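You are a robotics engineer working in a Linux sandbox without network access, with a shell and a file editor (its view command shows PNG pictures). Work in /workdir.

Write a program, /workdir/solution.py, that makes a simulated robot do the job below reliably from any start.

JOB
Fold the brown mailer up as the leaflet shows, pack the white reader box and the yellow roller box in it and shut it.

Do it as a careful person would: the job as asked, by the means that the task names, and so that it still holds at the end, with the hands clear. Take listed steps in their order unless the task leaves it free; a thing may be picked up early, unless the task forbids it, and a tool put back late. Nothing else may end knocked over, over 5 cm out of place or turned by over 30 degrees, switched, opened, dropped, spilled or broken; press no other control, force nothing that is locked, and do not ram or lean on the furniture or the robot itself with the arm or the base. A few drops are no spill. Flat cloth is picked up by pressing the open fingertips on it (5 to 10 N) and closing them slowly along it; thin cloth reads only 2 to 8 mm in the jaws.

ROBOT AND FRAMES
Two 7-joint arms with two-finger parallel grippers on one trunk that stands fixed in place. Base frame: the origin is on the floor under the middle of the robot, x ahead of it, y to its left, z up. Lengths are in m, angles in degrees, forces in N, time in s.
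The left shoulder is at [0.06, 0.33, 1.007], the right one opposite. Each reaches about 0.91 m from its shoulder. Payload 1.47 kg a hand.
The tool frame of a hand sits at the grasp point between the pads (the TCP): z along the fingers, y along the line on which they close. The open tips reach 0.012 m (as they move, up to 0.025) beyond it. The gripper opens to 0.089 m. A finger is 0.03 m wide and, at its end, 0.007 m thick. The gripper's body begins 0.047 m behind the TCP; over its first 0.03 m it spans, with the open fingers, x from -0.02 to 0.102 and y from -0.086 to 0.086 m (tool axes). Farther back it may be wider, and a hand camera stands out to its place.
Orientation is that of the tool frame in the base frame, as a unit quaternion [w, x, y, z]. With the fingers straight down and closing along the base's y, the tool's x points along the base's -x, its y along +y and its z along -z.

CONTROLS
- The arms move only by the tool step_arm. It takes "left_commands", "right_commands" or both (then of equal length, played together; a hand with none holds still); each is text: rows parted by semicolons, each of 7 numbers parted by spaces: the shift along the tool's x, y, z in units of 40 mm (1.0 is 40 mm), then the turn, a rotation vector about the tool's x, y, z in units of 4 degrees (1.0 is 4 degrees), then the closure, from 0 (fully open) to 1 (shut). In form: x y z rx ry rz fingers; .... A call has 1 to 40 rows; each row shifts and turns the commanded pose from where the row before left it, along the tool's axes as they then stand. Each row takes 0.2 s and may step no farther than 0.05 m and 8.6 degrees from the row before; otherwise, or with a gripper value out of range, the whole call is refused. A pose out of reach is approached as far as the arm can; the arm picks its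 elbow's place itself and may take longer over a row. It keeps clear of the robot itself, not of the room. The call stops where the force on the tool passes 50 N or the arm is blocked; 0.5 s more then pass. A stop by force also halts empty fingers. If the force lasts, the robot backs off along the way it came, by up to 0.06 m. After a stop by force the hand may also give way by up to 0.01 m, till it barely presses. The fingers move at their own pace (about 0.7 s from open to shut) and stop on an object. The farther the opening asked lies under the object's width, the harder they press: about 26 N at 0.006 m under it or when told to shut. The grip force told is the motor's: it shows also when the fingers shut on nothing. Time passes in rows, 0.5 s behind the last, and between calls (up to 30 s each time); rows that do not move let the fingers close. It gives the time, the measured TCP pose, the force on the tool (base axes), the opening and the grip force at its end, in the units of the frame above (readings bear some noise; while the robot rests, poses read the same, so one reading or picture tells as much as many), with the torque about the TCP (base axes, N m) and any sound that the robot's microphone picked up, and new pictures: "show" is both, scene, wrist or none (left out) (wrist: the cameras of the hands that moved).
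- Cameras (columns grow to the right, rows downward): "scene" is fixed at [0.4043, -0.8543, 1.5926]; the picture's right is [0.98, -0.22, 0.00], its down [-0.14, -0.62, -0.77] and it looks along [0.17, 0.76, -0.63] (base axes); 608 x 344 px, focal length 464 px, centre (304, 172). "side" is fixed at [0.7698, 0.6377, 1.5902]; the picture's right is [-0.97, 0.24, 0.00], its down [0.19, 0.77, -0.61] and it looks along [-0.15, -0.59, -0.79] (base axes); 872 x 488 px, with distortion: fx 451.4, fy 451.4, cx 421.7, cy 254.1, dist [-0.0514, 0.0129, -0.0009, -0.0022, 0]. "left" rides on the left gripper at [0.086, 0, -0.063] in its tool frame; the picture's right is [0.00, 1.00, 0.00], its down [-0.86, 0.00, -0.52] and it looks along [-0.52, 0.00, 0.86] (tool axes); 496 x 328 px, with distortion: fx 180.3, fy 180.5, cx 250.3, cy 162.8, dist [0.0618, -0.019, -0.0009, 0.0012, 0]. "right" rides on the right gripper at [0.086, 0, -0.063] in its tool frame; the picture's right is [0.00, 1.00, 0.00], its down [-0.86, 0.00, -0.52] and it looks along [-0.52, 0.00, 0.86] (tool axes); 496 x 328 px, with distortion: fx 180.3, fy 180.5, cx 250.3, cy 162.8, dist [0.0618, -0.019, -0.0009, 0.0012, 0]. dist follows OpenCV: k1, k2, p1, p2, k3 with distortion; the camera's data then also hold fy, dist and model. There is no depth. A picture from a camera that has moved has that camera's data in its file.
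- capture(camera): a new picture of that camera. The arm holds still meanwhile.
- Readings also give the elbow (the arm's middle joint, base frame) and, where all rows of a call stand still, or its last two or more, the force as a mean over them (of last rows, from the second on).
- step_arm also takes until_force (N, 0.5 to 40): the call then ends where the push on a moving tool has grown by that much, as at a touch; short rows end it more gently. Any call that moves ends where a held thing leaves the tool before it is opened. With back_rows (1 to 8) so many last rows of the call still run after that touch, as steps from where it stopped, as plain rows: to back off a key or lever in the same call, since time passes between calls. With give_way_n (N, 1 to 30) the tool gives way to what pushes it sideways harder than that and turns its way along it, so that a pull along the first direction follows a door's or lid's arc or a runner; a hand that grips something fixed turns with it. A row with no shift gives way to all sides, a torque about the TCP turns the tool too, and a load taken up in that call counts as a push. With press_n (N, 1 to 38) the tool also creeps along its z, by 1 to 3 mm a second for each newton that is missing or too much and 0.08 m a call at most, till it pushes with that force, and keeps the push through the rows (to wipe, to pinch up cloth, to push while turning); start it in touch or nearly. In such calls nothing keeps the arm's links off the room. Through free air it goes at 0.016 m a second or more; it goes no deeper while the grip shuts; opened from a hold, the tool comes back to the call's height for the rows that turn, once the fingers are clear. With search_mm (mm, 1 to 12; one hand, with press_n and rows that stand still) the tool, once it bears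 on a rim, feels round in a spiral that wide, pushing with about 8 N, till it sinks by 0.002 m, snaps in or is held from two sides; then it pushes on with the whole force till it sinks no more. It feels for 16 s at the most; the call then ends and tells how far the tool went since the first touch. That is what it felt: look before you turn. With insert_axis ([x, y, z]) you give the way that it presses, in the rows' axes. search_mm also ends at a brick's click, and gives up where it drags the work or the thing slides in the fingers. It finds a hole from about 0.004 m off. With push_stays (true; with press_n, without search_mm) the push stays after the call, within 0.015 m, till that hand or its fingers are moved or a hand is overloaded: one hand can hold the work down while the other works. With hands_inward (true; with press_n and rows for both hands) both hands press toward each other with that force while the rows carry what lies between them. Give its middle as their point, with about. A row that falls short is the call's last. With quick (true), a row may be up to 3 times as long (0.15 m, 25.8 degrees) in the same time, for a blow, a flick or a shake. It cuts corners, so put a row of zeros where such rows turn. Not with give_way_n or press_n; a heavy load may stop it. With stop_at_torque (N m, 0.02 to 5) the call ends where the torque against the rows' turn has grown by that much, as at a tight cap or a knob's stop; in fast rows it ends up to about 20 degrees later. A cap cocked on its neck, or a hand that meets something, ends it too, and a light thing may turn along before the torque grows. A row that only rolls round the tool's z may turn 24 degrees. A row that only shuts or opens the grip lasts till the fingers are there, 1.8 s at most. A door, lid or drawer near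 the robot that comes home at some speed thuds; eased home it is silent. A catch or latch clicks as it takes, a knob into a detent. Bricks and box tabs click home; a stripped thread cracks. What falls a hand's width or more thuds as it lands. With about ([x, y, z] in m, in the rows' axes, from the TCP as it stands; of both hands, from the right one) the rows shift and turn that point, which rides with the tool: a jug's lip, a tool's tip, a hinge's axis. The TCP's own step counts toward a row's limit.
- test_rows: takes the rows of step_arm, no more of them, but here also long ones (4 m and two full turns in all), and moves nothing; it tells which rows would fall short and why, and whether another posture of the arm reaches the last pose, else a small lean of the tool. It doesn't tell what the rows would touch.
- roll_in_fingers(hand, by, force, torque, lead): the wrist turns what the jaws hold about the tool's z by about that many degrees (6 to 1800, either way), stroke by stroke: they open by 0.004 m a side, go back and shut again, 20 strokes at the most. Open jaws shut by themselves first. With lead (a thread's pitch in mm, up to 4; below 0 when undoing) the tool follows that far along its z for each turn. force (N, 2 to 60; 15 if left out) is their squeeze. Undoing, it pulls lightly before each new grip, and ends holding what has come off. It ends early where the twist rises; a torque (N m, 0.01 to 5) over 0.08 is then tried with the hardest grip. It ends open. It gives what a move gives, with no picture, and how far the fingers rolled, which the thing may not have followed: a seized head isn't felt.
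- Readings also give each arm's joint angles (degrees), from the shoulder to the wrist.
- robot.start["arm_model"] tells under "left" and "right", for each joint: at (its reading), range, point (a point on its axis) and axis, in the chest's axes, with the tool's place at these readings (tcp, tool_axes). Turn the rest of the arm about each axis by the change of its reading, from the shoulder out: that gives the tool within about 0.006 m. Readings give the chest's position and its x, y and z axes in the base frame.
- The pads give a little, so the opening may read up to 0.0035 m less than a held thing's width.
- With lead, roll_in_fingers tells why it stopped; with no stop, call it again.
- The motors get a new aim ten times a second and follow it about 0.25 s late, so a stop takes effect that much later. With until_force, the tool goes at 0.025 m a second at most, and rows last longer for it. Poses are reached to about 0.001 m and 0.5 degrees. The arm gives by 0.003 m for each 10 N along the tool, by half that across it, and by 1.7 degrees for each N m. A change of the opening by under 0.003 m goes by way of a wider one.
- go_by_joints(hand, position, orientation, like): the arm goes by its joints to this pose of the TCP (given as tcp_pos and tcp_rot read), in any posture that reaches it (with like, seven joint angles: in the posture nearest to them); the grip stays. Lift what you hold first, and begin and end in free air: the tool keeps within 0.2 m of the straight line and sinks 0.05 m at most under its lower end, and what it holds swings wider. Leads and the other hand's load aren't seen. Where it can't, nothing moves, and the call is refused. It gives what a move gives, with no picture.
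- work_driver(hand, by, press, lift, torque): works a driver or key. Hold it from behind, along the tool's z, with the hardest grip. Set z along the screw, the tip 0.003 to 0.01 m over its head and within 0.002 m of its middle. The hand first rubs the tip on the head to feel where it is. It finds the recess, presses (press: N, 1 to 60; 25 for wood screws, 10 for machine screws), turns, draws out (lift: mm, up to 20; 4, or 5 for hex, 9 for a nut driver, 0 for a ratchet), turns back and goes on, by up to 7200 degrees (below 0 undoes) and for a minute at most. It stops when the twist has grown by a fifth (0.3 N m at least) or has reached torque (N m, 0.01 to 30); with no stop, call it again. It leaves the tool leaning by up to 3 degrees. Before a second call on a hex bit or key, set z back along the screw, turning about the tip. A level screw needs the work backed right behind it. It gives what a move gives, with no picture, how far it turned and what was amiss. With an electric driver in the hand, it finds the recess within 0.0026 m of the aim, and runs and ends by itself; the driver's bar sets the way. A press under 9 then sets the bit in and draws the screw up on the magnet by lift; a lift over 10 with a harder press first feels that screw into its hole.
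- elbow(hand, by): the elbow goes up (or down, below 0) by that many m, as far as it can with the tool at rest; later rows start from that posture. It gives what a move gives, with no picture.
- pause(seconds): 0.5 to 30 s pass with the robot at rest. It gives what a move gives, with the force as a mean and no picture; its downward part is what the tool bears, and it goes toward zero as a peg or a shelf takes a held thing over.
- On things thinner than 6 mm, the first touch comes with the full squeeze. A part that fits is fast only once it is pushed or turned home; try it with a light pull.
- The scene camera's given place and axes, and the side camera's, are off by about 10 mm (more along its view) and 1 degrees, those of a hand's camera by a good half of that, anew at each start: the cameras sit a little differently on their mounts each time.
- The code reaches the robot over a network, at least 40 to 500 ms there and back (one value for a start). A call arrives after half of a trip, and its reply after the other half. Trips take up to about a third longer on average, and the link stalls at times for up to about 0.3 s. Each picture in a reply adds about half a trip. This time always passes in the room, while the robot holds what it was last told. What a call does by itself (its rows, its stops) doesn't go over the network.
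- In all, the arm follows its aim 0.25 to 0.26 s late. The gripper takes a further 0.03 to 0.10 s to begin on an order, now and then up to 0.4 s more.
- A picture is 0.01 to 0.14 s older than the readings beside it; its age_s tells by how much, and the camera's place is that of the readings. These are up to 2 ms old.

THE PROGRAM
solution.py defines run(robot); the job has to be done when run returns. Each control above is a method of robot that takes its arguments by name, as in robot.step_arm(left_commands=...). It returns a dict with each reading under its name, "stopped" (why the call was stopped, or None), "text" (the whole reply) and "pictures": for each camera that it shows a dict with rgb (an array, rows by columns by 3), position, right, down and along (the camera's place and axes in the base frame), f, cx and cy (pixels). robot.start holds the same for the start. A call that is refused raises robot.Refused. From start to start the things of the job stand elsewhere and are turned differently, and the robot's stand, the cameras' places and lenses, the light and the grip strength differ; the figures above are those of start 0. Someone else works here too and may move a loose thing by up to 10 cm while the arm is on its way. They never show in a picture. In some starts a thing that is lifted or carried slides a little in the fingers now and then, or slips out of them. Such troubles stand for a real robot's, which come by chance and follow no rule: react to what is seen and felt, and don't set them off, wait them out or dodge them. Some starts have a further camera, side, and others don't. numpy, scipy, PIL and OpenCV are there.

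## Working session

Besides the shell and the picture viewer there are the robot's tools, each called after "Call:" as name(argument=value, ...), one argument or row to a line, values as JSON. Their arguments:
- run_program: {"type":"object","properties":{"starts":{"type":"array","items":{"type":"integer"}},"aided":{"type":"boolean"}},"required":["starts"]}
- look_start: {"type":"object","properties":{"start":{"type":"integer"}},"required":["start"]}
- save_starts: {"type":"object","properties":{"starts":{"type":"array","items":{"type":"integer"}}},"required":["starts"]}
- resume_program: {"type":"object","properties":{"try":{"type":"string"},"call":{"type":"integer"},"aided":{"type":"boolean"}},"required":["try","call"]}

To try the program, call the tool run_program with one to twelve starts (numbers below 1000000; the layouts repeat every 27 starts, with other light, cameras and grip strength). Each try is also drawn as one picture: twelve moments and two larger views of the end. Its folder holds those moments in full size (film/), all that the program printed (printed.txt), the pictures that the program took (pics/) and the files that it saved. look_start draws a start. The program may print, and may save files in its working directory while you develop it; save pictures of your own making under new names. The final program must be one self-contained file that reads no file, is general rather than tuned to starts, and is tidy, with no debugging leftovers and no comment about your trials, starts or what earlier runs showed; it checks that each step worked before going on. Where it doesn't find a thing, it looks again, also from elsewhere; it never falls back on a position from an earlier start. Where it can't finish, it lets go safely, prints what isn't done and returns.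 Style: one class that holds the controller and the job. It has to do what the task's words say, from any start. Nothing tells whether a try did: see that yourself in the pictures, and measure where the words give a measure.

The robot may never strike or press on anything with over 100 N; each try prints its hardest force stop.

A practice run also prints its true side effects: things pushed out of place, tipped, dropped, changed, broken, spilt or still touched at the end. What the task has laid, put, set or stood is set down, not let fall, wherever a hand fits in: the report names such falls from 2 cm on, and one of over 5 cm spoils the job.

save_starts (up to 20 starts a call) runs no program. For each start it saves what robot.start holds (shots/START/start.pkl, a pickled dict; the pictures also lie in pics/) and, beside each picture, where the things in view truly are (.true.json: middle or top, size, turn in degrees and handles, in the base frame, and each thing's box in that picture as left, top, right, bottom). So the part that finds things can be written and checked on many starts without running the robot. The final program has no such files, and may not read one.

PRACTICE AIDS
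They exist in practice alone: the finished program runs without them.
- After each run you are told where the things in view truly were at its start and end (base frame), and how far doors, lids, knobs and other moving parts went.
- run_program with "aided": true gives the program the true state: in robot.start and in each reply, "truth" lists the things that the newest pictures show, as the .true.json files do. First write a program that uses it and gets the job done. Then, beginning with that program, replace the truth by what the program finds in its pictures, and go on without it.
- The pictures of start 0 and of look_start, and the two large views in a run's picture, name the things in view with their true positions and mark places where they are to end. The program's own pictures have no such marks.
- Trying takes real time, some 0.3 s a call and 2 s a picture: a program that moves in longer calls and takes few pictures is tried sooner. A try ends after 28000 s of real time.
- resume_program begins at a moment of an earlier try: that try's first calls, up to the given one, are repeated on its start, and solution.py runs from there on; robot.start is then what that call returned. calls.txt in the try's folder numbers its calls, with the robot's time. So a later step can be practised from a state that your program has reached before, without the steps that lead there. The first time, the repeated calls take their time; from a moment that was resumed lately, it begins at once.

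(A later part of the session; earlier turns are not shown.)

Call:
run_program(
  starts=[1,2,5,13],
  aided=true,
)

```text
start 1: the program ran to its end; ended at 186 s after 92 calls; force stops 0; side effects: none; picture: runs/043_start1/film.png
truly, at the start (base frame, m): brown mailer middle [0.382, -0.059, 0.741], turned -111.0 degrees; white reader box middle [0.61, -0.215, 0.752], turned 88.0 degrees; brown mailer inside top [0.385, -0.061, 0.743], turned -111.0 degrees; yellow roller box middle [0.493, 0.211, 0.749], turned 64.0 degrees; spare printer module middle [0.341, 0.176, 0.756], turned -90.0 degrees; brown mailer left inner wall middle [0.453, 0.123, 0.741], turned to -0.0 degrees (shut 90.0, open 0.0); brown mailer left wall top middle [0.441, 0.092, 0.741], turned to -0.0 degrees (shut 90.0, open 0.0); brown mailer left outer wall middle [0.429, 0.061, 0.741], turned to -0.0 degrees (shut 90.0, open 0.0); red keypad box middle [0.33, 0.313, 0.749], turned -130.0 degrees; brown mailer left front ear middle [0.346, 0.084, 0.741], turned to -0.0 degrees (shut 90.0, open 0.0); brown mailer left back ear middle [0.505, 0.021, 0.741], turned to 0.0 degrees (shut 90.0, open 0.0); green display box middle [0.365, -0.389, 0.749], turned -90.0 degrees; brown mailer left lid wing middle [0.583, -0.02, 0.741], turned to 0.0 degrees (shut 90.0, open 0.0); brown mailer front wall middle [0.301, -0.027, 0.741], turned to 0.0 degrees (shut 90.0, open 0.0); brown mailer back wall middle [0.463, -0.091, 0.741], turned to -0.0 degrees (shut 90.0, open 0.0); brown mailer lid middle [0.542, -0.122, 0.741], turned to -0.0 degrees (shut 90.0, open 0.0)
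truly, at the end (base frame, m): brown mailer middle [0.424, -0.042, 0.759], turned -90.0 degrees; white reader box middle [0.645, -0.28, 0.749], turned 79.0 degrees; brown mailer inside top [0.428, -0.042, 0.759], turned -90.0 degrees; yellow roller box middle [0.502, 0.236, 0.749], turned 69.0 degrees; brown mailer left front ear middle [0.367, 0.078, 0.806], turned to -0.5 degrees (shut 90.0, open 0.0); brown mailer right front ear middle [0.369, -0.162, 0.806], turned to -0.5 degrees (shut 90.0, open 0.0); brown mailer left inner wall middle [0.422, 0.154, 0.759], turned to -0.0 degrees (shut 90.0, open 0.0); brown mailer left wall top middle [0.423, 0.121, 0.759], turned to -0.1 degrees (shut 90.0, open 0.0); spare printer module middle [0.341, 0.175, 0.756], turned -91.0 degrees; brown mailer right inner wall middle [0.426, -0.238, 0.759], turned to -0.0 degrees (shut 90.0, open 0.0); brown mailer right wall top middle [0.425, -0.205, 0.759], turned to 0.0 degrees (shut 90.0, open 0.0); brown mailer left outer wall middle [0.423, 0.087, 0.759], turned to 0.1 degrees (shut 90.0, open 0.0); brown mailer right outer wall middle [0.425, -0.171, 0.759], turned to 0.1 degrees (shut 90.0, open 0.0); brown mailer front wall middle [0.369, -0.042, 0.807], turned to 68.6 degrees (shut 90.0, open 0.0); brown mailer left back ear middle [0.506, 0.079, 0.742], turned to 0.2 degrees (shut 90.0, open 0.0); brown mailer right back ear middle [0.508, -0.161, 0.742], turned to 0.1 degrees (shut 90.0, open 0.0)
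truly, parts that move: brown mailer left inner wall turns from 90 (shut) to 0 (open) degrees: -0 at the start, -0 to -0 on the way, -0 at the end; brown mailer left wall top turns from 90 (shut) to 0 (open) degrees: -0 at the start, -0.1 to -0 on the way, -0.1 at the end; brown mailer left outer wall turns from 90 (shut) to 0 (open) degrees: -0 at the start, -0 to 1.3 on the way, 0.1 at the end; brown mailer left front ear turns from 90 (shut) to 0 (open) degrees: -0 at the start, -0.5 to 0.3 on the way, -0.5 at the end; brown mailer left back ear turns from 90 (shut) to 0 (open) degrees: 0 at the start, 0 to 0.2 on the way, 0.2 at the end; brown mailer left lid wing turns from 90 (shut) to 0 (open) degrees: 0 at the start, 0 to 0.5 on the way, 0.5 at the end; brown mailer front wall turns from 90 (shut) to 0 (open) degrees: 0 at the start, 0 to 68.8 on the way, 68.6 at the end; brown mailer back wall turns from 90 (shut) to 0 (open) degrees: -0 at the start, -0.1 to 18.3 on the way, 17.8 at the end
Trying to fold up the front wall: the mailer does not look as it should
Trying to fold up the front wall: the mailer does not look as it should
quit at 185.5

start 2: the program ran to its end; ended at 112 s after 62 calls; force stops 0; side effects: none; picture: runs/043_start2/film.png
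truly, at the start (base frame, m): brown mailer middle [0.509, -0.014, 0.741], turned -93.0 degrees; white reader box middle [0.779, -0.224, 0.749], turned 12.0 degrees; brown mailer inside top [0.513, -0.014, 0.743], turned -93.0 degrees; yellow roller box middle [0.747, 0.332, 0.749], turned -137.0 degrees; cover sheet middle [0.61, 0.62, 0.776], turned 0.0 degrees; sheet rest middle [0.61, 0.62, 0.757], turned 0.0 degrees; short divider middle [0.45, 0.92, 0.756], turned -90.0 degrees; green display box middle [0.485, -0.333, 0.749], turned -99.0 degrees; red keypad box middle [0.47, 0.306, 0.749], turned -119.0 degrees; short divider middle [0.48, 0.92, 0.756], turned -90.0 degrees
truly, at the end (base frame, m): brown mailer middle [0.512, -0.014, 0.759], turned -93.0 degrees; white reader box middle [0.779, -0.224, 0.749], turned 12.0 degrees; brown mailer inside top [0.516, -0.014, 0.759], turned -93.0 degrees; yellow roller box middle [0.747, 0.332, 0.749], turned -137.0 degrees; brown mailer left front ear middle [0.461, 0.109, 0.805], turned to -0.7 degrees (shut 90.0, open 0.0); brown mailer right front ear middle [0.45, -0.131, 0.805], turned to -0.7 degrees (shut 90.0, open 0.0); brown mailer left inner wall middle [0.521, 0.182, 0.759], turned to -0.0 degrees (shut 90.0, open 0.0); brown mailer left wall top middle [0.52, 0.149, 0.759], turned to -0.0 degrees (shut 90.0, open 0.0); brown mailer left outer wall middle [0.518, 0.115, 0.759], turned to 0.2 degrees (shut 90.0, open 0.0); brown mailer right inner wall middle [0.503, -0.21, 0.759], turned to -0.0 degrees (shut 90.0, open 0.0); brown mailer right wall top middle [0.504, -0.177, 0.759], turned to -0.0 degrees (shut 90.0, open 0.0); brown mailer right outer wall middle [0.506, -0.143, 0.759], turned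 to 0.1 degrees (shut 90.0, open 0.0); red keypad box middle [0.47, 0.306, 0.749], turned -119.0 degrees; brown mailer front wall middle [0.456, -0.011, 0.806], turned to 68.1 degrees (shut 90.0, open 0.0); green display box middle [0.485, -0.333, 0.749], turned -99.0 degrees; brown mailer left back ear middle [0.6, 0.102, 0.742], turned to 0.2 degrees (shut 90.0, open 0.0)
truly, parts that move: brown mailer right wall top turns from 90 (shut) to 0 (open) degrees: 0 at the start, 0 to 0 on the way, -0 at the end; brown mailer right outer wall turns from 90 (shut) to 0 (open) degrees: -0 at the start, -0 to 1 on the way, 0.1 at the end; brown mailer right inner wall turns from 90 (shut) to 0 (open) degrees: 0 at the start, 0 to 0 on the way, -0 at the end; brown mailer right front ear turns from 90 (shut) to 0 (open) degrees: -0 at the start, -0.7 to -0 on the way, -0.7 at the end; brown mailer right back ear turns from 90 (shut) to 0 (open) degrees: 0 at the start, 0 to 0.2 on the way, 0.2 at the end; brown mailer front wall turns from 90 (shut) to 0 (open) degrees: 0 at the start, 0 to 68.1 on the way, 68.1 at the end; brown mailer back wall turns from 90 (shut) to 0 (open) degrees: -0 at the start, -0.1 to 18.2 on the way, 17.3 at the end; brown mailer right lid wing turns from 90 (shut) to 0 (open) degrees: 0 at the start, 0 to 0.4 on the way, 0.4 at the end
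Trying to fold up the front wall: the mailer does not look as it should
Trying to fold up the front wall: the mailer does not look as it should
quit at 112.2

start 5: the program ran to its end; ended at 104 s after 57 calls; force stops 0; side effects: none; picture: runs/043_start5/film.png
truly, at the start (base frame, m): brown mailer middle [0.505, 0.07, 0.742], turned 132.0 degrees; white reader box middle [0.675, -0.211, 0.749], turned -83.0 degrees; brown mailer inside top [0.502, 0.068, 0.743], turned 132.0 degrees; yellow roller box middle [0.659, 0.252, 0.749], turned 127.0 degrees; red keypad box middle [0.399, 0.324, 0.749], turned -106.0 degrees; brown mailer right inner wall middle [0.374, 0.217, 0.742], turned to -0.0 degrees (shut 90.0, open 0.0); brown mailer right wall top middle [0.396, 0.192, 0.742], turned to -0.0 degrees (shut 90.0, open 0.0); brown mailer right outer wall middle [0.419, 0.167, 0.742], turned to -0.0 degrees (shut 90.0, open 0.0); brown mailer right front ear middle [0.489, 0.217, 0.742], turned to -0.0 degrees (shut 90.0, open 0.0); brown mailer right back ear middle [0.361, 0.103, 0.742], turned to -0.0 degrees (shut 90.0, open 0.0); spare printer module middle [0.552, 0.366, 0.756], turned -102.0 degrees; brown mailer front wall middle [0.569, 0.128, 0.742], turned to -0.0 degrees (shut 90.0, open 0.0); brown mailer right lid wing middle [0.303, 0.037, 0.742], turned to -0.0 degrees (shut 90.0, open 0.0); brown mailer back wall middle [0.439, 0.012, 0.742], turned to -0.0 degrees (shut 90.0, open 0.0); blue battery middle [0.485, -0.307, 0.749], turned -76.0 degrees
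truly, at the end (base frame, m): brown mailer middle [0.494, 0.101, 0.742], turned 143.0 degrees; white reader box middle [0.675, -0.211, 0.749], turned -83.0 degrees; brown mailer inside top [0.492, 0.098, 0.743], turned 143.0 degrees; yellow roller box middle [0.659, 0.252, 0.749], turned 127.0 degrees; brown mailer left wall top middle [0.624, 0.003, 0.742], turned to 0.2 degrees (shut 90.0, open 0.0); brown mailer right lid wing middle [0.302, 0.029, 0.742], turned to 0.1 degrees (shut 90.0, open 0.0); brown mailer left inner wall middle [0.65, -0.017, 0.742], turned to -0.0 degrees (shut 90.0, open 0.0); brown mailer left outer wall middle [0.597, 0.023, 0.742], turned to -0.0 degrees (shut 90.0, open 0.0); brown mailer lid middle [0.39, -0.036, 0.742], turned to 0.0 degrees (shut 90.0, open 0.0); brown mailer left back ear middle [0.538, -0.039, 0.742], turned to 0.0 degrees (shut 90.0, open 0.0); brown mailer tuck flap middle [0.34, -0.101, 0.742], turned to 0.0 degrees (shut 90.0, open 0.0); brown mailer left front ear middle [0.641, 0.097, 0.742], turned to 0.0 degrees (shut 90.0, open 0.0); brown mailer right back ear middle [0.347, 0.105, 0.742], turned to 0.4 degrees (shut 90.0, open 0.0); brown mailer back wall middle [0.441, 0.032, 0.742], turned to -0.0 degrees (shut 90.0, open 0.0); brown mailer left lid wing middle [0.477, -0.103, 0.742], turned to 0.2 degrees (shut 90.0, open 0.0); mailer leaflet middle [0.86, 0.073, 0.873], turned -89.0 degrees
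truly, parts that move: brown mailer right inner wall turns from 90 (shut) to 0 (open) degrees: -0 at the start, -0 to -0 on the way, -0 at the end; brown mailer right wall top turns from 90 (shut) to 0 (open) degrees: -0 at the start, -0 to -0 on the way, -0 at the end; brown mailer right outer wall turns from 90 (shut) to 0 (open) degrees: -0 at the start, -0 to -0 on the way, 0 at the end; brown mailer right front ear turns from 90 (shut) to 0 (open) degrees: -0 at the start, -0 to -0 on the way, 0 at the end; brown mailer right back ear turns from 90 (shut) to 0 (open) degrees: -0 at the start, -0 to 0.4 on the way, 0.4 at the end; brown mailer front wall turns from 90 (shut) to 0 (open) degrees: -0 at the start, -0 to -0 on the way, 0 at the end; brown mailer right lid wing turns from 90 (shut) to 0 (open) degrees: -0 at the start, -0 to 0.2 on the way, 0.1 at the end; brown mailer back wall turns from 90 (shut) to 0 (open) degrees: -0 at the start, -0 to -0 on the way, -0 at the end
Trying to place the blank: the mailer does not look as it should
Trying to place the blank: the mailer does not look as it should
quit at 104.1

start 13: the program ran to its end; ended at 173 s after 81 calls; force stops 0; side effects: none; picture: runs/043_start13/film.png
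truly, at the start (base frame, m): brown mailer middle [0.469, 0.032, 0.742], turned -121.0 degrees; white reader box middle [0.608, -0.239, 0.749], turned 18.0 degrees; brown mailer inside top [0.473, 0.03, 0.743], turned -121.0 degrees; yellow roller box middle [0.616, 0.311, 0.749], turned 131.0 degrees; cover sheet middle [0.51, 0.57, 0.776], turned 0.0 degrees; sheet rest middle [0.51, 0.57, 0.757], turned 0.0 degrees; short divider middle [0.35, 0.87, 0.756], turned -90.0 degrees; short divider middle [0.38, 0.87, 0.756], turned -90.0 degrees; short divider middle [0.41, 0.87, 0.756], turned -90.0 degrees; divider rack middle [0.395, 0.87, 0.746], turned -90.0 degrees; green display box middle [0.394, -0.383, 0.749], turned -77.0 degrees; blue battery middle [0.538, -0.371, 0.749], turned -103.0 degrees; spare printer module middle [0.503, 0.299, 0.756], turned -77.0 degrees
truly, at the end (base frame, m): brown mailer middle [0.445, -0.044, 0.752], turned -94.0 degrees; white reader box middle [0.608, -0.239, 0.749], turned 18.0 degrees; brown mailer inside top [0.449, -0.045, 0.753], turned -94.0 degrees; yellow roller box middle [0.616, 0.311, 0.749], turned 131.0 degrees; brown mailer left front ear middle [0.392, 0.079, 0.792], turned to -0.5 degrees (shut 90.0, open 0.0); brown mailer right front ear middle [0.377, -0.16, 0.792], turned to -0.5 degrees (shut 90.0, open 0.0); brown mailer left inner wall middle [0.457, 0.151, 0.753], turned to -0.1 degrees (shut 90.0, open 0.0); brown mailer left wall top middle [0.455, 0.118, 0.753], turned to -0.1 degrees (shut 90.0, open 0.0); brown mailer left outer wall middle [0.453, 0.084, 0.752], turned to 0.1 degrees (shut 90.0, open 0.0); brown mailer right inner wall middle [0.433, -0.24, 0.753], turned to 0.1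 degrees (shut 90.0, open 0.0); brown mailer right wall top middle [0.435, -0.207, 0.753], turned to 0.2 degrees (shut 90.0, open 0.0); red keypad box middle [0.401, 0.239, 0.749], turned -71.0 degrees; brown mailer right outer wall middle [0.437, -0.173, 0.752], turned to 0.1 degrees (shut 90.0, open 0.0); brown mailer left back ear middle [0.537, 0.07, 0.742], turned to 0.2 degrees (shut 90.0, open 0.0); brown mailer front wall middle [0.385, -0.04, 0.793], turned to 69.1 degrees (shut 90.0, open 0.0); spare printer module middle [0.503, 0.299, 0.756], turned -77.0 degrees
truly, parts that move: brown mailer right back ear turns from 90 (shut) to 0 (open) degrees: -0 at the start, -0 to 0.5 on the way, 0.5 at the end; brown mailer right lid wing turns from 90 (shut) to 0 (open) degrees: -0 at the start, -0 to 0.4 on the way, 0.4 at the end; brown mailer right wall top turns from 90 (shut) to 0 (open) degrees: -0 at the start, -0 to 0.2 on the way, 0.2 at the end; brown mailer right inner wall turns from 90 (shut) to 0 (open) degrees: -0 at the start, -0 to 0.1 on the way, 0.1 at the end; brown mailer right outer wall turns from 90 (shut) to 0 (open) degrees: 0 at the start, 0 to 1.5 on the way, 0.1 at the end; brown mailer back wall turns from 90 (shut) to 0 (open) degrees: 0 at the start, -0.1 to 10.9 on the way, 10.9 at the end; brown mailer left front ear turns from 90 (shut) to 0 (open) degrees: -0 at the start, -0.5 to 0.1 on the way, -0.5 at the end; brown mailer left outer wall turns from 90 (shut) to 0 (open) degrees: 0 at the start, 0 to 1.7 on the way, 0.1 at the end
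Trying to place the blank: the blank did not follow the fingers
Trying to fold up the back wall: the mailer does not look as it should
quit at 172.6
```

```bash
cd /workdir; cut -c1-200 runs/043_start2/log.txt | sed -n '6,$p'; echo; grep -n "LOOK\|==\|!!\|ROUTE\|BOX\|GRASP" runs/043_start{1,5,13}/log.txt -h | cut -c1-200
```

```text
  22.2 survey:621 R [110.8  59.4 188.9] 0 F[-0.6 -0.4  0.6] L [-111.7   60.5  190.4] 0 F[-0.7  0.3 -0.8] 
  BOX white reader box {'middle': array([ 778., -224.,  749.]), 'yaw': 10, 'size': (56, 40, 18), 'score': np.float32(1.9207177)} [0.779, -0.224, 0.749] 12.0
  BOX yellow roller box {'middle': array([744., 328., 749.]), 'yaw': 45, 'size': (78, 30, 18), 'score': np.float32(1.7062767)} [0.747, 0.332, 0.749] -137.0
  ROUTE 395.0 [508.6 -12.7 -92.9] [500. -10. -90.] 7
== STAGE 1 fold up the front wall 22.2
  38.0 fold_front_wall:887 R [ 97.6   5.8 189.3] 0 F[0.2 0.3 0.4] L [-202.3  -28.9  209.7] 0 F[ 0.1  0.1 -0.4] 
  40.6 fold_front_wall:887 R [ 97.9   5.9 189.3] 0 F[ 0.1 -0.3  0.5] L [-199.9  -29.9  210. ] 0 F[-0.7  0.1  0. ] 
  41.9 fold_front_wall:888 R [200.6 -30.8 210.1] 0 F[ 0.4 -0.5  0.1] L [-199.8  -30.1  210. ] 0 F[ 0.7  0.3 -0.2] 
  44.4 fold_front_wall:888 R [200.2 -30.5 209.9] 0 F[ 0.2 -0.2  0.7] L [-200.1  -29.9  210. ] 0 F[-0.1  0.2  0.7] 
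  46.2 fold_front_wall:889 R [  61.2 -131.8  132.2] 0 F[-0.3 -0.6  0.7] L [-14.3  22.6 129.7] 89 F[-0.3  0.2 -0.3] 
  LOOK fold_front_wall:891 q0.98 err [-0.7 -0.7] 0.1 at 508 -13 -92.9 tilt 0 
  48.7 hold_flat:818 R [  60.7 -131.3  132.3] 0 F[-0.5 -0.7  0.9] L [-15.2  91.2  10.4] 89 F[ 0.6  0.6 -0.3] 
  50.9 hold_flat:819 R [  60.7 -131.9  132.6] 0 F[-0.5 -0.4  0.2] L [-14.6  91.7   5.9] 89 F[-2.6 -5.  29.3] 
  52.1 hold_flat:819 R [  60.7 -131.8  132.5] 0 F[ 1.5  1.  -0.3] L [-15.9  91.    5.7] 90 F[-0.7  2.1 29.2] 
  LOOK start_back_crease:875 q0.98 err [-0.6 -0.7] 0.1 at 508 -13 -92.9 tilt 0 
  54.3 take_edge:860 R [  28.6 -136.     2.7] 0 F[-0.9  1.3 -0.2] L [-16.1  91.1   5.6] 90 F[-1.7  1.7 28.6] 
  55.1 take_edge:861 R [  28.  -136.5    1.1] 0 F[ 0.4 -0.4 -0.5] L [-16.1  91.1   5.6] 90 F[-1.6  1.8 29.2] 
  55.9 take_edge:861 R [  29.  -136.8    0.3] 0 F[-0.3 -0.5 -0.4] L [-16.1  91.1   5.6] 90 F[-1.2  1.3 28.9] 
  56.7 take_edge:861 R [  28.9 -136.8    0.4] 0 F[-0.2  0.3  0.3] L [-16.1  91.1   5.6] 90 F[-1.   1.4 29.3] 
  58.6 take_edge:862 R [  29.3 -131.4   -1. ] 0 F[ 0.6 -8.4  2.4] L [-16.1  91.1   5.6] 90 F[-1.   2.8 29.1] 
  64.6 start_back_crease:878 R [  32.5 -135.8   99.3] 0 F[ 0.4 -0.3  0.1] L [-16.1  91.3   5.8] 90 F[-2.7  1.9 29.2] bw18 lid1 fw18 low2 row1
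  65.7 start_back_crease:882 R [  32.1 -135.1   99.1] 0 F[-0.3  0.6  0. ] L [-17.4  82.   26.5] 89 F[-0.1 -0.6  0.1] bw18 fw18 low1 row1
  67.7 hold_flat:818 R [  32.1 -135.1   99. ] 0 F[ 0.3 -0.4  0. ] L [-16.8  24.3  10.9] 89 F[-0.1  0.6  0.2] bw18 fw18 low1 row1
  69.9 hold_flat:819 R [  32.4 -135.5   99.5] 0 F[0.2 1.2 0.4] L [-15.8  25.2   7. ] 89 F[-1.2 -3.8 29. ] bw18 fw18 low1 row1
  71.1 hold_flat:819 R [  32.4 -135.5   99.5] 0 F[ 0.1  0.3 -0.1] L [-16.1  25.1   6.9] 89 F[-0.7  0.7 30.5] bw18 fw18 low1 row1
  LOOK fold_front_wall:897 q0.52 err [-0.6 -0.7] 0.1 at 508 -13 -92.9 tilt 0 fw-0/18 *bw25/18
== TROUBLE RuntimeError('the mailer does not look as it should')
  73.7 release:810 R [  29.9 -136.4  185.4] 0 F[ 0.3 -0.6 -0.4] L [-16.2  25.    6.9] 89 F[-1.4  0.6 30. ] bw18 fw18 low1 row1
  75.3 release:813 R [199.9 -29.5 206.8] 0 F[-0.9 -0.  -1.3] L [-16.4  24.9   6.9] 89 F[-2.  -0.1 29.8] bw18 fw18 low1 row1
  77.2 release:810 R [199.4 -29.5 206.7] 0 F[-0.6 -0.8  0.6] L [-21.   44.8  78.6] 89 F[-0.6  0.4  0.2] bw18 fw18
  79.7 release:813 R [199.6 -29.3 206.6] 0 F[0.5 0.3 0.1] L [-200.6  -30.3  208.7] 89 F[-0.6 -0.   0.1] 
  81.3 fold_front_wall:887 R [199.6 -29.3 206.6] 0 F[ 0.   0.  -0.2] L [-199.5  -29.5  209.8] 89 F[0.6 0.3 0.1] 
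  82.1 fold_front_wall:888 R [199.7 -29.7 210. ] 0 F[ 0.2  0.8 -1. ] L [-199.5  -29.5  209.9] 89 F[-0.4 -0.7  0.5] 
  84.0 fold_front_wall:889 R [  60.5 -130.7  132.1] 0 F[ 0.1 -0.3  0.4] L [-16.5  23.9 129.1] 89 F[-0.9 -0.1 -0.1] bw18 fw18
  LOOK fold_front_wall:891 q0.79 err [-0.5 -1.2] 0.1 at 508 -13 -92.9 tilt 0 fw7/18 bw23/18 rfe3/-0 lfe4/-0 lbe-2/0
  86.6 hold_flat:818 R [  60.7 -129.7  132.5] 0 F[ 0.7 -0.6 -0.3] L [-16.   23.4  10.9] 89 F[-0.2 -0.7  0.3] bw18 fw18
  88.8 hold_flat:819 R [  60.5 -130.1  132.6] 0 F[-1.  -0.5  0.2] L [-15.9  23.9   7.3] 90 F[-2.7 -2.6 30.5] bw17 fw18
  90.0 hold_flat:819 R [  60.6 -130.   132.6] 0 F[-1.  -0.6 -0.1] L [-16.3  24.    7.3] 90 F[-0.1  0.5 28.6] bw17 fw18
  LOOK fold_front_wall:897 q0.71 err [-0.2 -1.9] 0.1 at 507 -14 -92.9 tilt 0 fw10/18 *bw24/17 rfe3/-0 lfe4/-0 lbe-2/0
  92.5 take_edge:860 R [  35.3 -137.9    1. ] 0 F[ 0.2 -0.8 -0.8] L [-16.6  24.5   7.3] 90 F[-0.3  0.1 28.6] bw17 fw18
  93.3 take_edge:861 R [  35.4 -137.9    1.3] 0 F[ 0.2  0.2 -0.3] L [-16.6  24.5   7.3] 90 F[ 0.3  0.3 27.8] bw17 fw18
  94.1 take_edge:861 R [  34.6 -137.4    0.4] 0 F[-0.8  0.7  0. ] L [-16.6  24.5   7.3] 90 F[-0.5  0.7 27.6] bw17 fw18
  96.1 take_edge:862 R [  34.7 -128.9   -1.1] 0 F[  0.3 -11.9   3.1] L [-16.6  24.6   7.1] 90 F[ 0.1  0.2 29.7] fw16 bw17
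  99.7 fold_front_wall:900 R [  36.4 -109.5   61.6] 0 F[-0.8 -0.4  0.4] L [-16.6  24.4   7.4] 90 F[ 0.9  0.4 30. ] bw17 fw24
 105.4 fold_front_wall:908 R [ 79.8 -94.4  81.7] 0 F[ 0.4  0.8 -0.2] L [-16.6  24.4   7.3] 90 F[-0.   0.1 30.7] bw17 rfe-1 fw68 lfe-1
 107.8 fold_front_wall:911 R [198.2 -28.3 209.6] 0 F[ 0.1 -0.1  0.5] L [-16.7  24.4   7.3] 90 F[ 0.1 -0.5 30.1] bw17 fw68 lfe-1 rfe-1
 109.7 release:810 R [198.1 -28.  209.4] 0 F[-0.2  0.1  0. ] L [-21.2  43.9  79.2] 89 F[0.8 0.2 0.7] bw17 fw68 lfe-1 rfe-1
 112.2 release:813 R [198.2 -27.9 209.3] 0 F[-0.7 -0.4  0.4] L [-198.9  -28.3  206.9] 89 F[0.2 0.2 0.3] lfe-1 rfe-1 fw68
  LOOK fold_front_wall:913 q0.57 err [-0.1 -4.9] 0.1 at 507 -14 -92.9 tilt 17 *fw75/68 rfe3/-1 lfe4/-1 lbe-2/0
== TROUBLE RuntimeError('the mailer does not look as it should')

1:== STAGE 0 place the blank 0.0
7:  BOX white reader box {'middle': array([ 612., -214.,  749.]), 'yaw': 85, 'size': (56, 40, 18), 'score': np.float32(1.9462893)} [0.61, -0.215, 0.752] 88.0
8:  BOX yellow roller box {'middle': array([494., 212., 749.]), 'yaw': 65, 'size': (78, 30, 18), 'score': np.float32(1.9015996)} [0.493, 0.211, 0.749] 64.0
9:  ROUTE 245.0 [ 382.6  -58.5 -111.4] [420. -40. -90.] 16
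10:  GRASP (1, 265, 12, 0)
14:  BOX white reader box {'middle': array([ 610., -216.,  749.]), 'yaw': 85, 'size': (56, 40, 18), 'score': np.float32(1.7512217)} [0.61, -0.215, 0.752] 88.0
22:   !! stopped in row 1 (right hand): the force on the tool changed by as much as was asked; the commanded pose now lies on the row's line, as far along as the tool got
24:  GRASP (-1, 245, 12, 0)
28:  BOX yellow roller box {'middle': array([492., 208., 749.]), 'yaw': 65, 'size': (78, 30, 18), 'score': np.float32(1.8193067)} [0.493, 0.211, 0.749] 64.0
36:   !! stopped in row 1 (left hand): the force on the tool changed by as much as was asked; the commanded pose now lies on the row's line, as far along as the tool got
41:  LOOK slide:746 q0.96 err [-0.3  0.3] -0.5 at 382 -59 -111.5 tilt 0 
47:  LOOK slide:758 q0.97 err [0.1 0.4] 0.4 at 421 -41 -89.6 tilt 0 
48:== STAGE 1 fold up the front wall 104.5
54:  LOOK fold_front_wall:891 q0.98 err [-0.1 -0. ] 0.5 at 421 -41 -89.5 tilt 0 
58:  LOOK start_back_crease:875 q0.98 err [-0.2 -0.3] 0.5 at 421 -41 -89.5 tilt 0 
66:  LOOK fold_front_wall:897 q0.60 err [-1.2  0.8] 0.5 at 421 -41 -89.5 tilt 0 fw-1/18 *bw25/18
67:== TROUBLE RuntimeError('the mailer does not look as it should')
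75:  LOOK fold_front_wall:891 q0.97 err [-0.8  0.1] 0.5 at 420 -41 -89.5 tilt 0 bw22/18 lbe-3/0
78:  LOOK fold_front_wall:897 q0.98 err [-1.   0.2] 0.4 at 420 -41 -89.6 tilt 0 *bw24/18 lbe-3/0
86:  LOOK fold_front_wall:913 q0.54 err [-1.1 -3.8] 0.4 at 420 -41 -89.6 tilt 18 *fw75/69 lbe-3/0
87:== TROUBLE RuntimeError('the mailer does not look as it should')
1:== STAGE 0 place the blank 0.0
7:  BOX white reader box {'middle': array([ 676., -212.,  749.]), 'yaw': 95, 'size': (56, 40, 18), 'score': np.float32(1.9394791)} [0.675, -0.211, 0.749] -83.0
8:  BOX yellow roller box {'middle': array([660., 252., 749.]), 'yaw': 130, 'size': (78, 30, 18), 'score': np.float32(1.667187)} [0.659, 0.252, 0.749] 127.0
9:  ROUTE 300.0 [505.5  69.8 131.7] [390.  10. 270.] 70
13:  LOOK slide:746 q0.94 err [-0.3  0.5] -0.1 at 505 69 131.9 tilt 0 
20:  LOOK slide:758 q0.18 err [ 38.1 -60.4] 48.5 at 466 130 180.5 tilt 0 
21:== TROUBLE RuntimeError('the mailer does not look as it should')
24:   !! right hand out of reach, approached as far as the arm can: row 7 (row 7: the arm would meet the other arm; short by 0.02 m and 0.0 degrees)
26:   !! left hand out of reach, approached as far as the arm can: row 4 (row 4: the arm would meet the other arm; short by 0.027 m and 0.0 degrees)
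28:   !! left hand out of reach, approached as far as the arm can: row 1 (row 1: the arm would meet the other arm; short by 0.04 m and 0.0 degrees)
34:  BOX white reader box {'middle': array([ 676., -212.,  749.]), 'yaw': 100, 'size': (56, 40, 18), 'score': np.float32(1.9278333)} [0.675, -0.211, 0.749] -83.0
35:  BOX yellow roller box {'middle': array([656., 250., 749.]), 'yaw': 125, 'size': (78, 30, 18), 'score': np.float32(1.6679676)} [0.659, 0.252, 0.749] 127.0
36:  ROUTE 300.0 [505.4  69.7 132. ] [390.  10. 270.] 69
40:  LOOK slide:746 q0.93 err [-0.4  0.3] 0.1 at 505 69 132.1 tilt 0 
48:  LOOK slide:758 q0.53 err [ 27.4 -29.3] 37.5 at 466 130 180.5 tilt 0 
49:== TROUBLE RuntimeError('the mailer does not look as it should')
1:== STAGE 0 place the blank 0.0
7:  BOX white reader box {'middle': array([ 608., -240.,  749.]), 'yaw': 20, 'size': (56, 40, 18), 'score': np.float32(1.9126732)} [0.608, -0.239, 0.749] 18.0
8:  BOX yellow roller box {'middle': array([616., 312., 749.]), 'yaw': 130, 'size': (78, 30, 18), 'score': np.float32(1.7377558)} [0.616, 0.311, 0.749] 131.0
9:  ROUTE 295.0 [ 468.7   31.2 -120.8] [440. -50. -94.] 23
13:  LOOK slide:746 q0.99 err [0.9 0.1] 0.2 at 469 31 -120.8 tilt 0 
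21:  LOOK slide:758 q0.98 err [ 0.7 -0.2] 0.3 at 444 -45 -93.7 tilt 0 
22:== TROUBLE RuntimeError('the blank did not follow the fingers')
32:  BOX white reader box {'middle': array([ 608., -240.,  749.]), 'yaw': 20, 'size': (56, 40, 18), 'score': np.float32(1.9199842)} [0.608, -0.239, 0.749] 18.0
33:  BOX yellow roller box {'middle': array([616., 312., 749.]), 'yaw': 135, 'size': (78, 30, 18), 'score': np.float32(1.7279713)} [0.616, 0.311, 0.749] 131.0
34:  ROUTE 295.0 [443.7 -44.6 -93.6] [440. -50. -94.] 6
35:== STAGE 1 fold up the front wall 91.0
41:  LOOK fold_front_wall:891 q0.98 err [-0.3 -1.1] 0.5 at 443 -44 -93.5 tilt 0 
45:  LOOK start_back_crease:875 q0.96 err [ 0.2 -1.1] 0.5 at 443 -44 -93.5 tilt 0 
54:  LOOK fold_front_wall:897 q0.71 err [-0.7 -1.8] 0.6 at 442 -43 -93.4 tilt 0 fw7/11 *bw24/11
64:  LOOK fold_front_wall:913 q0.64 err [ 0.  -1.2] 0.6 at 444 -44 -93.4 tilt 11 *fw67/69 rfe3/-0 row4/0 lfe2/-0 low4/0
65:== STAGE 2 fold up the back wall 166.3
68:  LOOK fold_back_wall:930 q0.50 err [ 0.  -1.2] 0.6 at 444 -44 -93.4 tilt 11 *bw24/ rfe3/-0 row4/0 lfe2/-0 low4/0
69:== TROUBLE RuntimeError('the mailer does not look as it should')
```

```bash
cd /workdir && grep -h "^flip" -B1 runs/0*/printed.txt | cut -c1-150 | tail -14; sed -n '11,21p' runs/043_start5/log.txt | cut -c1-200; sed -n '14,21p' runs/043_start13/log.txt | cut -c1-200; head -12 runs/043_start2/calls.txt
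```

```text
   !! right hand out of reach, approached as far as the arm can: row 14 (row 14: the arm is stretched; short by 0.007 m and 1.0 degrees)
flip [ 64.8  49.9 131.8] [-3.2 -0.9 -0.1] [-1.8 -9.2 23.5] [84.5, 58.6, 1.1]
--
edge [  30.5 -115.9   -0.8] [ 1.9 -9.6  1.5] [ -4.1 -10.5  28. ]
flip [ 31.1  -4.8 141.4] [-0.3 -1.4  1.8] [-4.8 -9.5 29.2] [5.4, 66.5]
  34.7 slide:744 R [-159.   134.8  160. ] 0 F[ 0.4 -0.3 -0.1] L [159.  134.6 159.2] 0 F[-0.3 -0.5  0.9] 
  35.7 slide:745 R [-129.4  124.   110.4] 0 F[ 0.8 -0.9  1.1] L [128.5 122.9 111.3] 0 F[-0.1 -0.3  0.6] 
  LOOK slide:746 q0.94 err [-0.3  0.5] -0.1 at 505 69 131.9 tilt 0 
  37.9 slide:748 R [-127.4  122.1    1.5] 0 F[-0.5  0.3  0.1] L [129.7 123.6   1.2] 0 F[ 0.1  0.1 -0.6] 
  38.7 slide:751 R [-127.3  122.1    0.8] 0 F[-0.2  0.1  0. ] L [129.8 123.3   1.3] 0 F[ 0.3 -0.7 -0.5] 
  39.5 slide:751 R [-128.4  123.3    0.6] 0 F[-0.6 -0.1  0.2] L [129.7 123.3   1.3] 0 F[ 0.7 -0.2  0.2] 
  40.3 slide:751 R [-128.2  123.2    0.6] 0 F[ 0.1 -0.5  0. ] L [128.3 123.4   0.4] 0 F[-0.1 -0.6 -0.7] 
  46.1 slide:754 R [-100.   -19.2    3.1] 0 F[-1.1  5.   7.7] L [ 59.3 156.8   3. ] 0 F[2.2 0.  3.9] 
  48.2 slide:755 R [-136.8  -43.2  158.7] 0 F[-0.9 -0.4 -0.3] L [ 74.5 196.6 162. ] 0 F[-0.3 -0.2  0.1] 
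  LOOK slide:758 q0.18 err [ 38.1 -60.4] 48.5 at 466 130 180.5 tilt 0 
== TROUBLE RuntimeError('the mailer does not look as it should')
  46.3 slide:748 R [128.4 125.6   2. ] 0 F[-0.3  0.4 -0.4] L [-127.7  125.     0.7] 0 F[ 0.  -0.4 -0.1] 
  47.2 slide:751 R [128.2 125.4   0.8] 0 F[ 0.1 -0.2  1. ] L [-127.6  124.9    0.9] 0 F[ 0.4 -0.3  0.4] 
  48.2 slide:751 R [127.9 125.2   0.4] 0 F[ 1.4 -0.7  1.6] L [-127.6  125.     0.9] 0 F[-0.6  0.2 -0.3] 
  49.1 slide:751 R [127.7 125.1   0.4] 0 F[1.7 1.2 1.3] L [-127.6  125.     0.9] 0 F[0.2 0.1 0.8] 
  50.1 slide:751 R [127.6 125.1   0.4] 0 F[0.1 1.  1.2] L [-127.2  124.4    0.3] 0 F[ 0.3  0.2 -0.1] 
  55.5 slide:754 R [136.  179.7  -0. ] 0 F[1.8 0.6 0. ] L [-76.4  71.6   0.3] 0 F[-0.9 -0.1 -0.3] 
  57.8 slide:755 R [165.8 208.4 159.5] 0 F[-0.  -1.3  0.5] L [-116.2   65.8  159.2] 0 F[-0.3  0.5 -1.4] 
  LOOK slide:758 q0.98 err [ 0.7 -0.2] 0.3 at 444 -45 -93.7 tilt 0 
1 6.6 s go_by_joints
2 13.1 s go_by_joints
3 13.1 s capture
4 13.3 s capture
5 16.1 s step_arm
6 16.2 s capture
7 16.3 s capture
8 19.2 s step_arm
9 19.2 s capture
10 19.4 s capture
11 22.2 s step_arm
12 22.3 s capture
```

```bash
cd /workdir && ls && wc -l src/*.py && cat src/00_head.py src/05_model.py
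```

```text
__pycache__
build.py
dev.py
dev_tail.py
handview.py
kin.py
layouts.py
m.py
m2.py
m3.py
mock.py
mont.py
off.py
old_steps.py
ov.py
pics
runs
shots
solution.py
src
start0
steps.py
steps_041.py
t1.py
util.py
v
  121 src/00_head.py
   44 src/05_model.py
  211 src/10_motion.py
  195 src/20_vision.py
   92 src/30_search.py
  117 src/40_slide.py
  359 src/50_fold.py
  153 src/60_pack.py
  103 src/70_shut.py
   52 src/90_run.py
 1447 total
"""Fold a roll-end mailer, pack the reader box and the roller box in it and shut it.

Lengths are in mm and angles in degrees. The mailer's frame has its origin on the bench under the
middle of the base panel, u to the right, v toward the lid and z up. A waypoint is a tuple of the
TCP's position, the tool's axes (both in the robot's frame) and the closure of the jaws.
"""
import cv2
import numpy as np
from scipy import ndimage, sparse
from scipy.sparse.csgraph import dijkstra
from scipy.spatial.transform import Rotation

BENCH = 740.0
CARD = 3.0
JAWS = 88.9
AREA = ((120, 1000), (-620, 620))  # the part of the bench that is searched, in x and y
ARM_STIFFNESS = 2.4  # N per mm
RIGHT, LEFT = 1, -1
HAND = {RIGHT: 'right', LEFT: 'left'}

# Creases of the blank, and the heights and lengths that follow from them.
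SIDE_U, WALL_V, HINGE_Z = 98.3, 56.5, 1.2
OUTER, TOP, STRIP = 61.0, 6.9, 128.0
LID_Z, LID, WING_U, EAR_U = 62.0, 109.7, 86.6, 95.0
RIM_U, RIM_Z = 95.0, 63.5
NOTCH = (119.0, 121.5)  # where a finger fits between a back ear and a wing

# Outlines beside the blank over which the fingers pass low while they fold it.
ELBOW_ROOM = (((-255, -35), (255, -35), (255, 15), (-255, 15)), ((-90, 200), (125, 200), (125, 250), (90, 292), (-90, 292)),
              ((-165, -125), (165, -125), (165, 105), (-165, 105)))

# The things to pack: the colour of each, the share of it that the label leaves, its size and its place along u.
GOODS = {
    'white reader box': ('white', 0.85, (56, 40, 18), 27),
    'yellow roller box': ('yellow', 0.2, (78, 30, 18), -26),
}

# Ways to take a box, the best first: the wrist's lean toward the camera, its tilt across, and the jaws' skew.
# Only a hand that leans toward its camera fits under the raised lid.
GRASPS = ([(lean, tilt, skew) for skew in (0, 15, -15) for tilt in (0, 12, -12) for lean in (12, 20)]
          + [(lean, tilt, 0) for tilt in (0, 12, -12) for lean in (0, -15, -30)])

# Spheres that enclose a hand behind its fingers: middle in tool axes, and radius.
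HAND_SPHERES = np.array([[90, 0, -78, 28], [0, 0, -100, 60], [0, 52, -50, 22], [0, -52, -50, 22], [0, 0, -200, 48]])
NARROW = (15, 0, 0)  # the narrow side of the fingertips, in tool axes

# Corners of the shut fingertips in tool axes, from the middle of their end.
FINGER_CORNERS = np.array([[x, side * y, -h] for x in (-15, 15) for side in (-1, 1)
                           for y, h in ((4.6, 0), (11.5, 7.5))])


def sind(angle):
    return np.sin(np.radians(angle))


def cosd(angle):
    return np.cos(np.radians(angle))


def heading(angle):
    return np.array([cosd(angle), sind(angle)])


def wrap(angle, period=360):
    return (angle + period / 2) % period - period / 2


def rotation(axis, angle):
    """Matrix that turns about a unit axis."""
    x, y, z = axis
    cross = np.array([[0, -z, y], [z, 0, -x], [-y, x, 0]])
    return np.eye(3) + sind(angle) * cross + (1 - cosd(angle)) * cross @ cross


def yawed(angle):
    return rotation((0, 0, 1), angle)


def blend(first, second, share):
    """Axes part of the way from the first to the second."""
    return first @ Rotation.from_rotvec(share * Rotation.from_matrix(first.T @ second).as_rotvec()).as_matrix()


def downward(camera, lean=0, toward=0):
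    """Tool axes with the fingers down, the camera on one bearing and the wrist leaning toward another."""
    return yawed(toward) @ rotation((0, 1, 0), lean) @ yawed(camera - toward) @ np.diag([1., -1, -1])


def sideways(wrist, camera):
    """Tool axes with the wrist in one direction from the fingers and the camera nearest to another."""
    z = -np.array(wrist, float) / np.linalg.norm(wrist)
    x = np.array(camera, float) - z * (z @ camera)
    x /= np.linalg.norm(x)
    return np.column_stack([x, np.cross(z, x), z])


def tip_reach(closure):
    """How far the fingertips stand out beyond the TCP."""
    return np.sqrt(55 ** 2 - (JAWS * (1 - closure) / 2 - 9) ** 2) - 30.04


def closure_for(width):
    return 1 - width / JAWS


def touching(point, push, axes):
    """Place of the shut fingertips at which they just reach a card's face at the point."""
    push = np.array(push, float) / np.linalg.norm(push)
    return np.array(point, float) - push * (CARD / 2 + (FINGER_CORNERS @ axes.T @ push).max())



def swung(angle, radius):
    """Distance out from its crease and height of a point on the outer face of a raised wall."""
    return radius * cosd(angle) + 1.3 * sind(angle), HINGE_Z + radius * sind(angle) - 1.3 * cosd(angle)


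def on_lid(angle, u, length, inward=0.0):
    """Point of the lid, tipped forward from upright by the angle: so far from its crease and off its middle plane."""
    return np.array([u, WALL_V - length * sind(angle) - inward * cosd(angle),
                     LID_Z + length * cosd(angle) - inward * sind(angle)])

def blank_panels():
    """Each panel of the flat blank: its parent, a point of its crease, the way out from it, and its outline."""
    def both(half):
        return half + [(-u, v) for u, v in reversed(half)]

    panels = {
        'base': (None, (0, 0), (0, 1), both([(SIDE_U, -WALL_V), (SIDE_U, WALL_V)])),
        'front wall': ('base', (0, -WALL_V), (0, -1), both(
            [(EAR_U, -WALL_V), (EAR_U, -116.7), (11, -116.7), (9.5, -111.2), (5.5, -107.2)])),
        'back wall': ('base', (0, WALL_V), (0, 1), both([(EAR_U, WALL_V), (EAR_U, 117.3)])),
        'lid': ('back wall', (0, 117.3), (0, 1), both([(WING_U, 117.3), (WING_U, 227)])),
        'tuck flap': ('lid', (0, 227), (0, 1), both([(82, 227), (82, 259), (79, 270), (71, 278), (60, 281)])),
    }
    ear = [(EAR_U, 59.5), (147, 59.5), (147, 99), (122, 114), (EAR_U, 115)]
    wing = [(WING_U, 121), (110, 131), (128, 148), (139, 167), (139, 203), (WING_U, 221)]
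    inner = [(166.2, 53.5), (224.5, 51), (224.5, 41), (227, 40), (227, 20), (224.5, 19)]
    for side, hand in HAND.items():
        half = {
            'front ear': ('front wall', EAR_U, [(u, -v) for u, v in ear]),
            'back ear': ('back wall', EAR_U, ear),
            'lid wing': ('lid', WING_U, wing),
            'outer wall': ('base', SIDE_U, [(SIDE_U, -57.5), (159.3, -57.5), (159.3, 57.5), (SIDE_U, 57.5)]),
            'wall top': (hand + ' outer wall', 159.3, [(159.3, -57.5), (166.2, -53.5), (166.2, 53.5), (159.3, 57.5)]),
            'inner wall': (hand + ' wall top', 166.2, inner + [(u, -v) for u, v in reversed(inner)]),
        }
        for name, (parent, crease, outline) in half.items():
            panels[hand + ' ' + name] = (parent, (side * crease, 0), (side, 0), [(side * u, v) for u, v in outline])
    return panels


def rim_points(outline, spacing=4):
    """Points along a closed outline in the card's middle plane, and the outline's direction at each."""
    points, tangents = [], []
    for start, end in zip(np.array(outline, float), np.roll(outline, -1, axis=0)):
        length = np.linalg.norm(end - start)
        count = int(np.ceil(length / spacing))
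        points += [start + (end - start) * (index + 0.5) / count for index in range(count)]
        tangents += [(end - start) / length] * count
    return np.c_[points, np.full(len(points), CARD / 2)], np.c_[tangents, np.zeros(len(points))]


PANELS = blank_panels()
RIMS = {name: rim_points(panel[3]) for name, panel in PANELS.items()}
```

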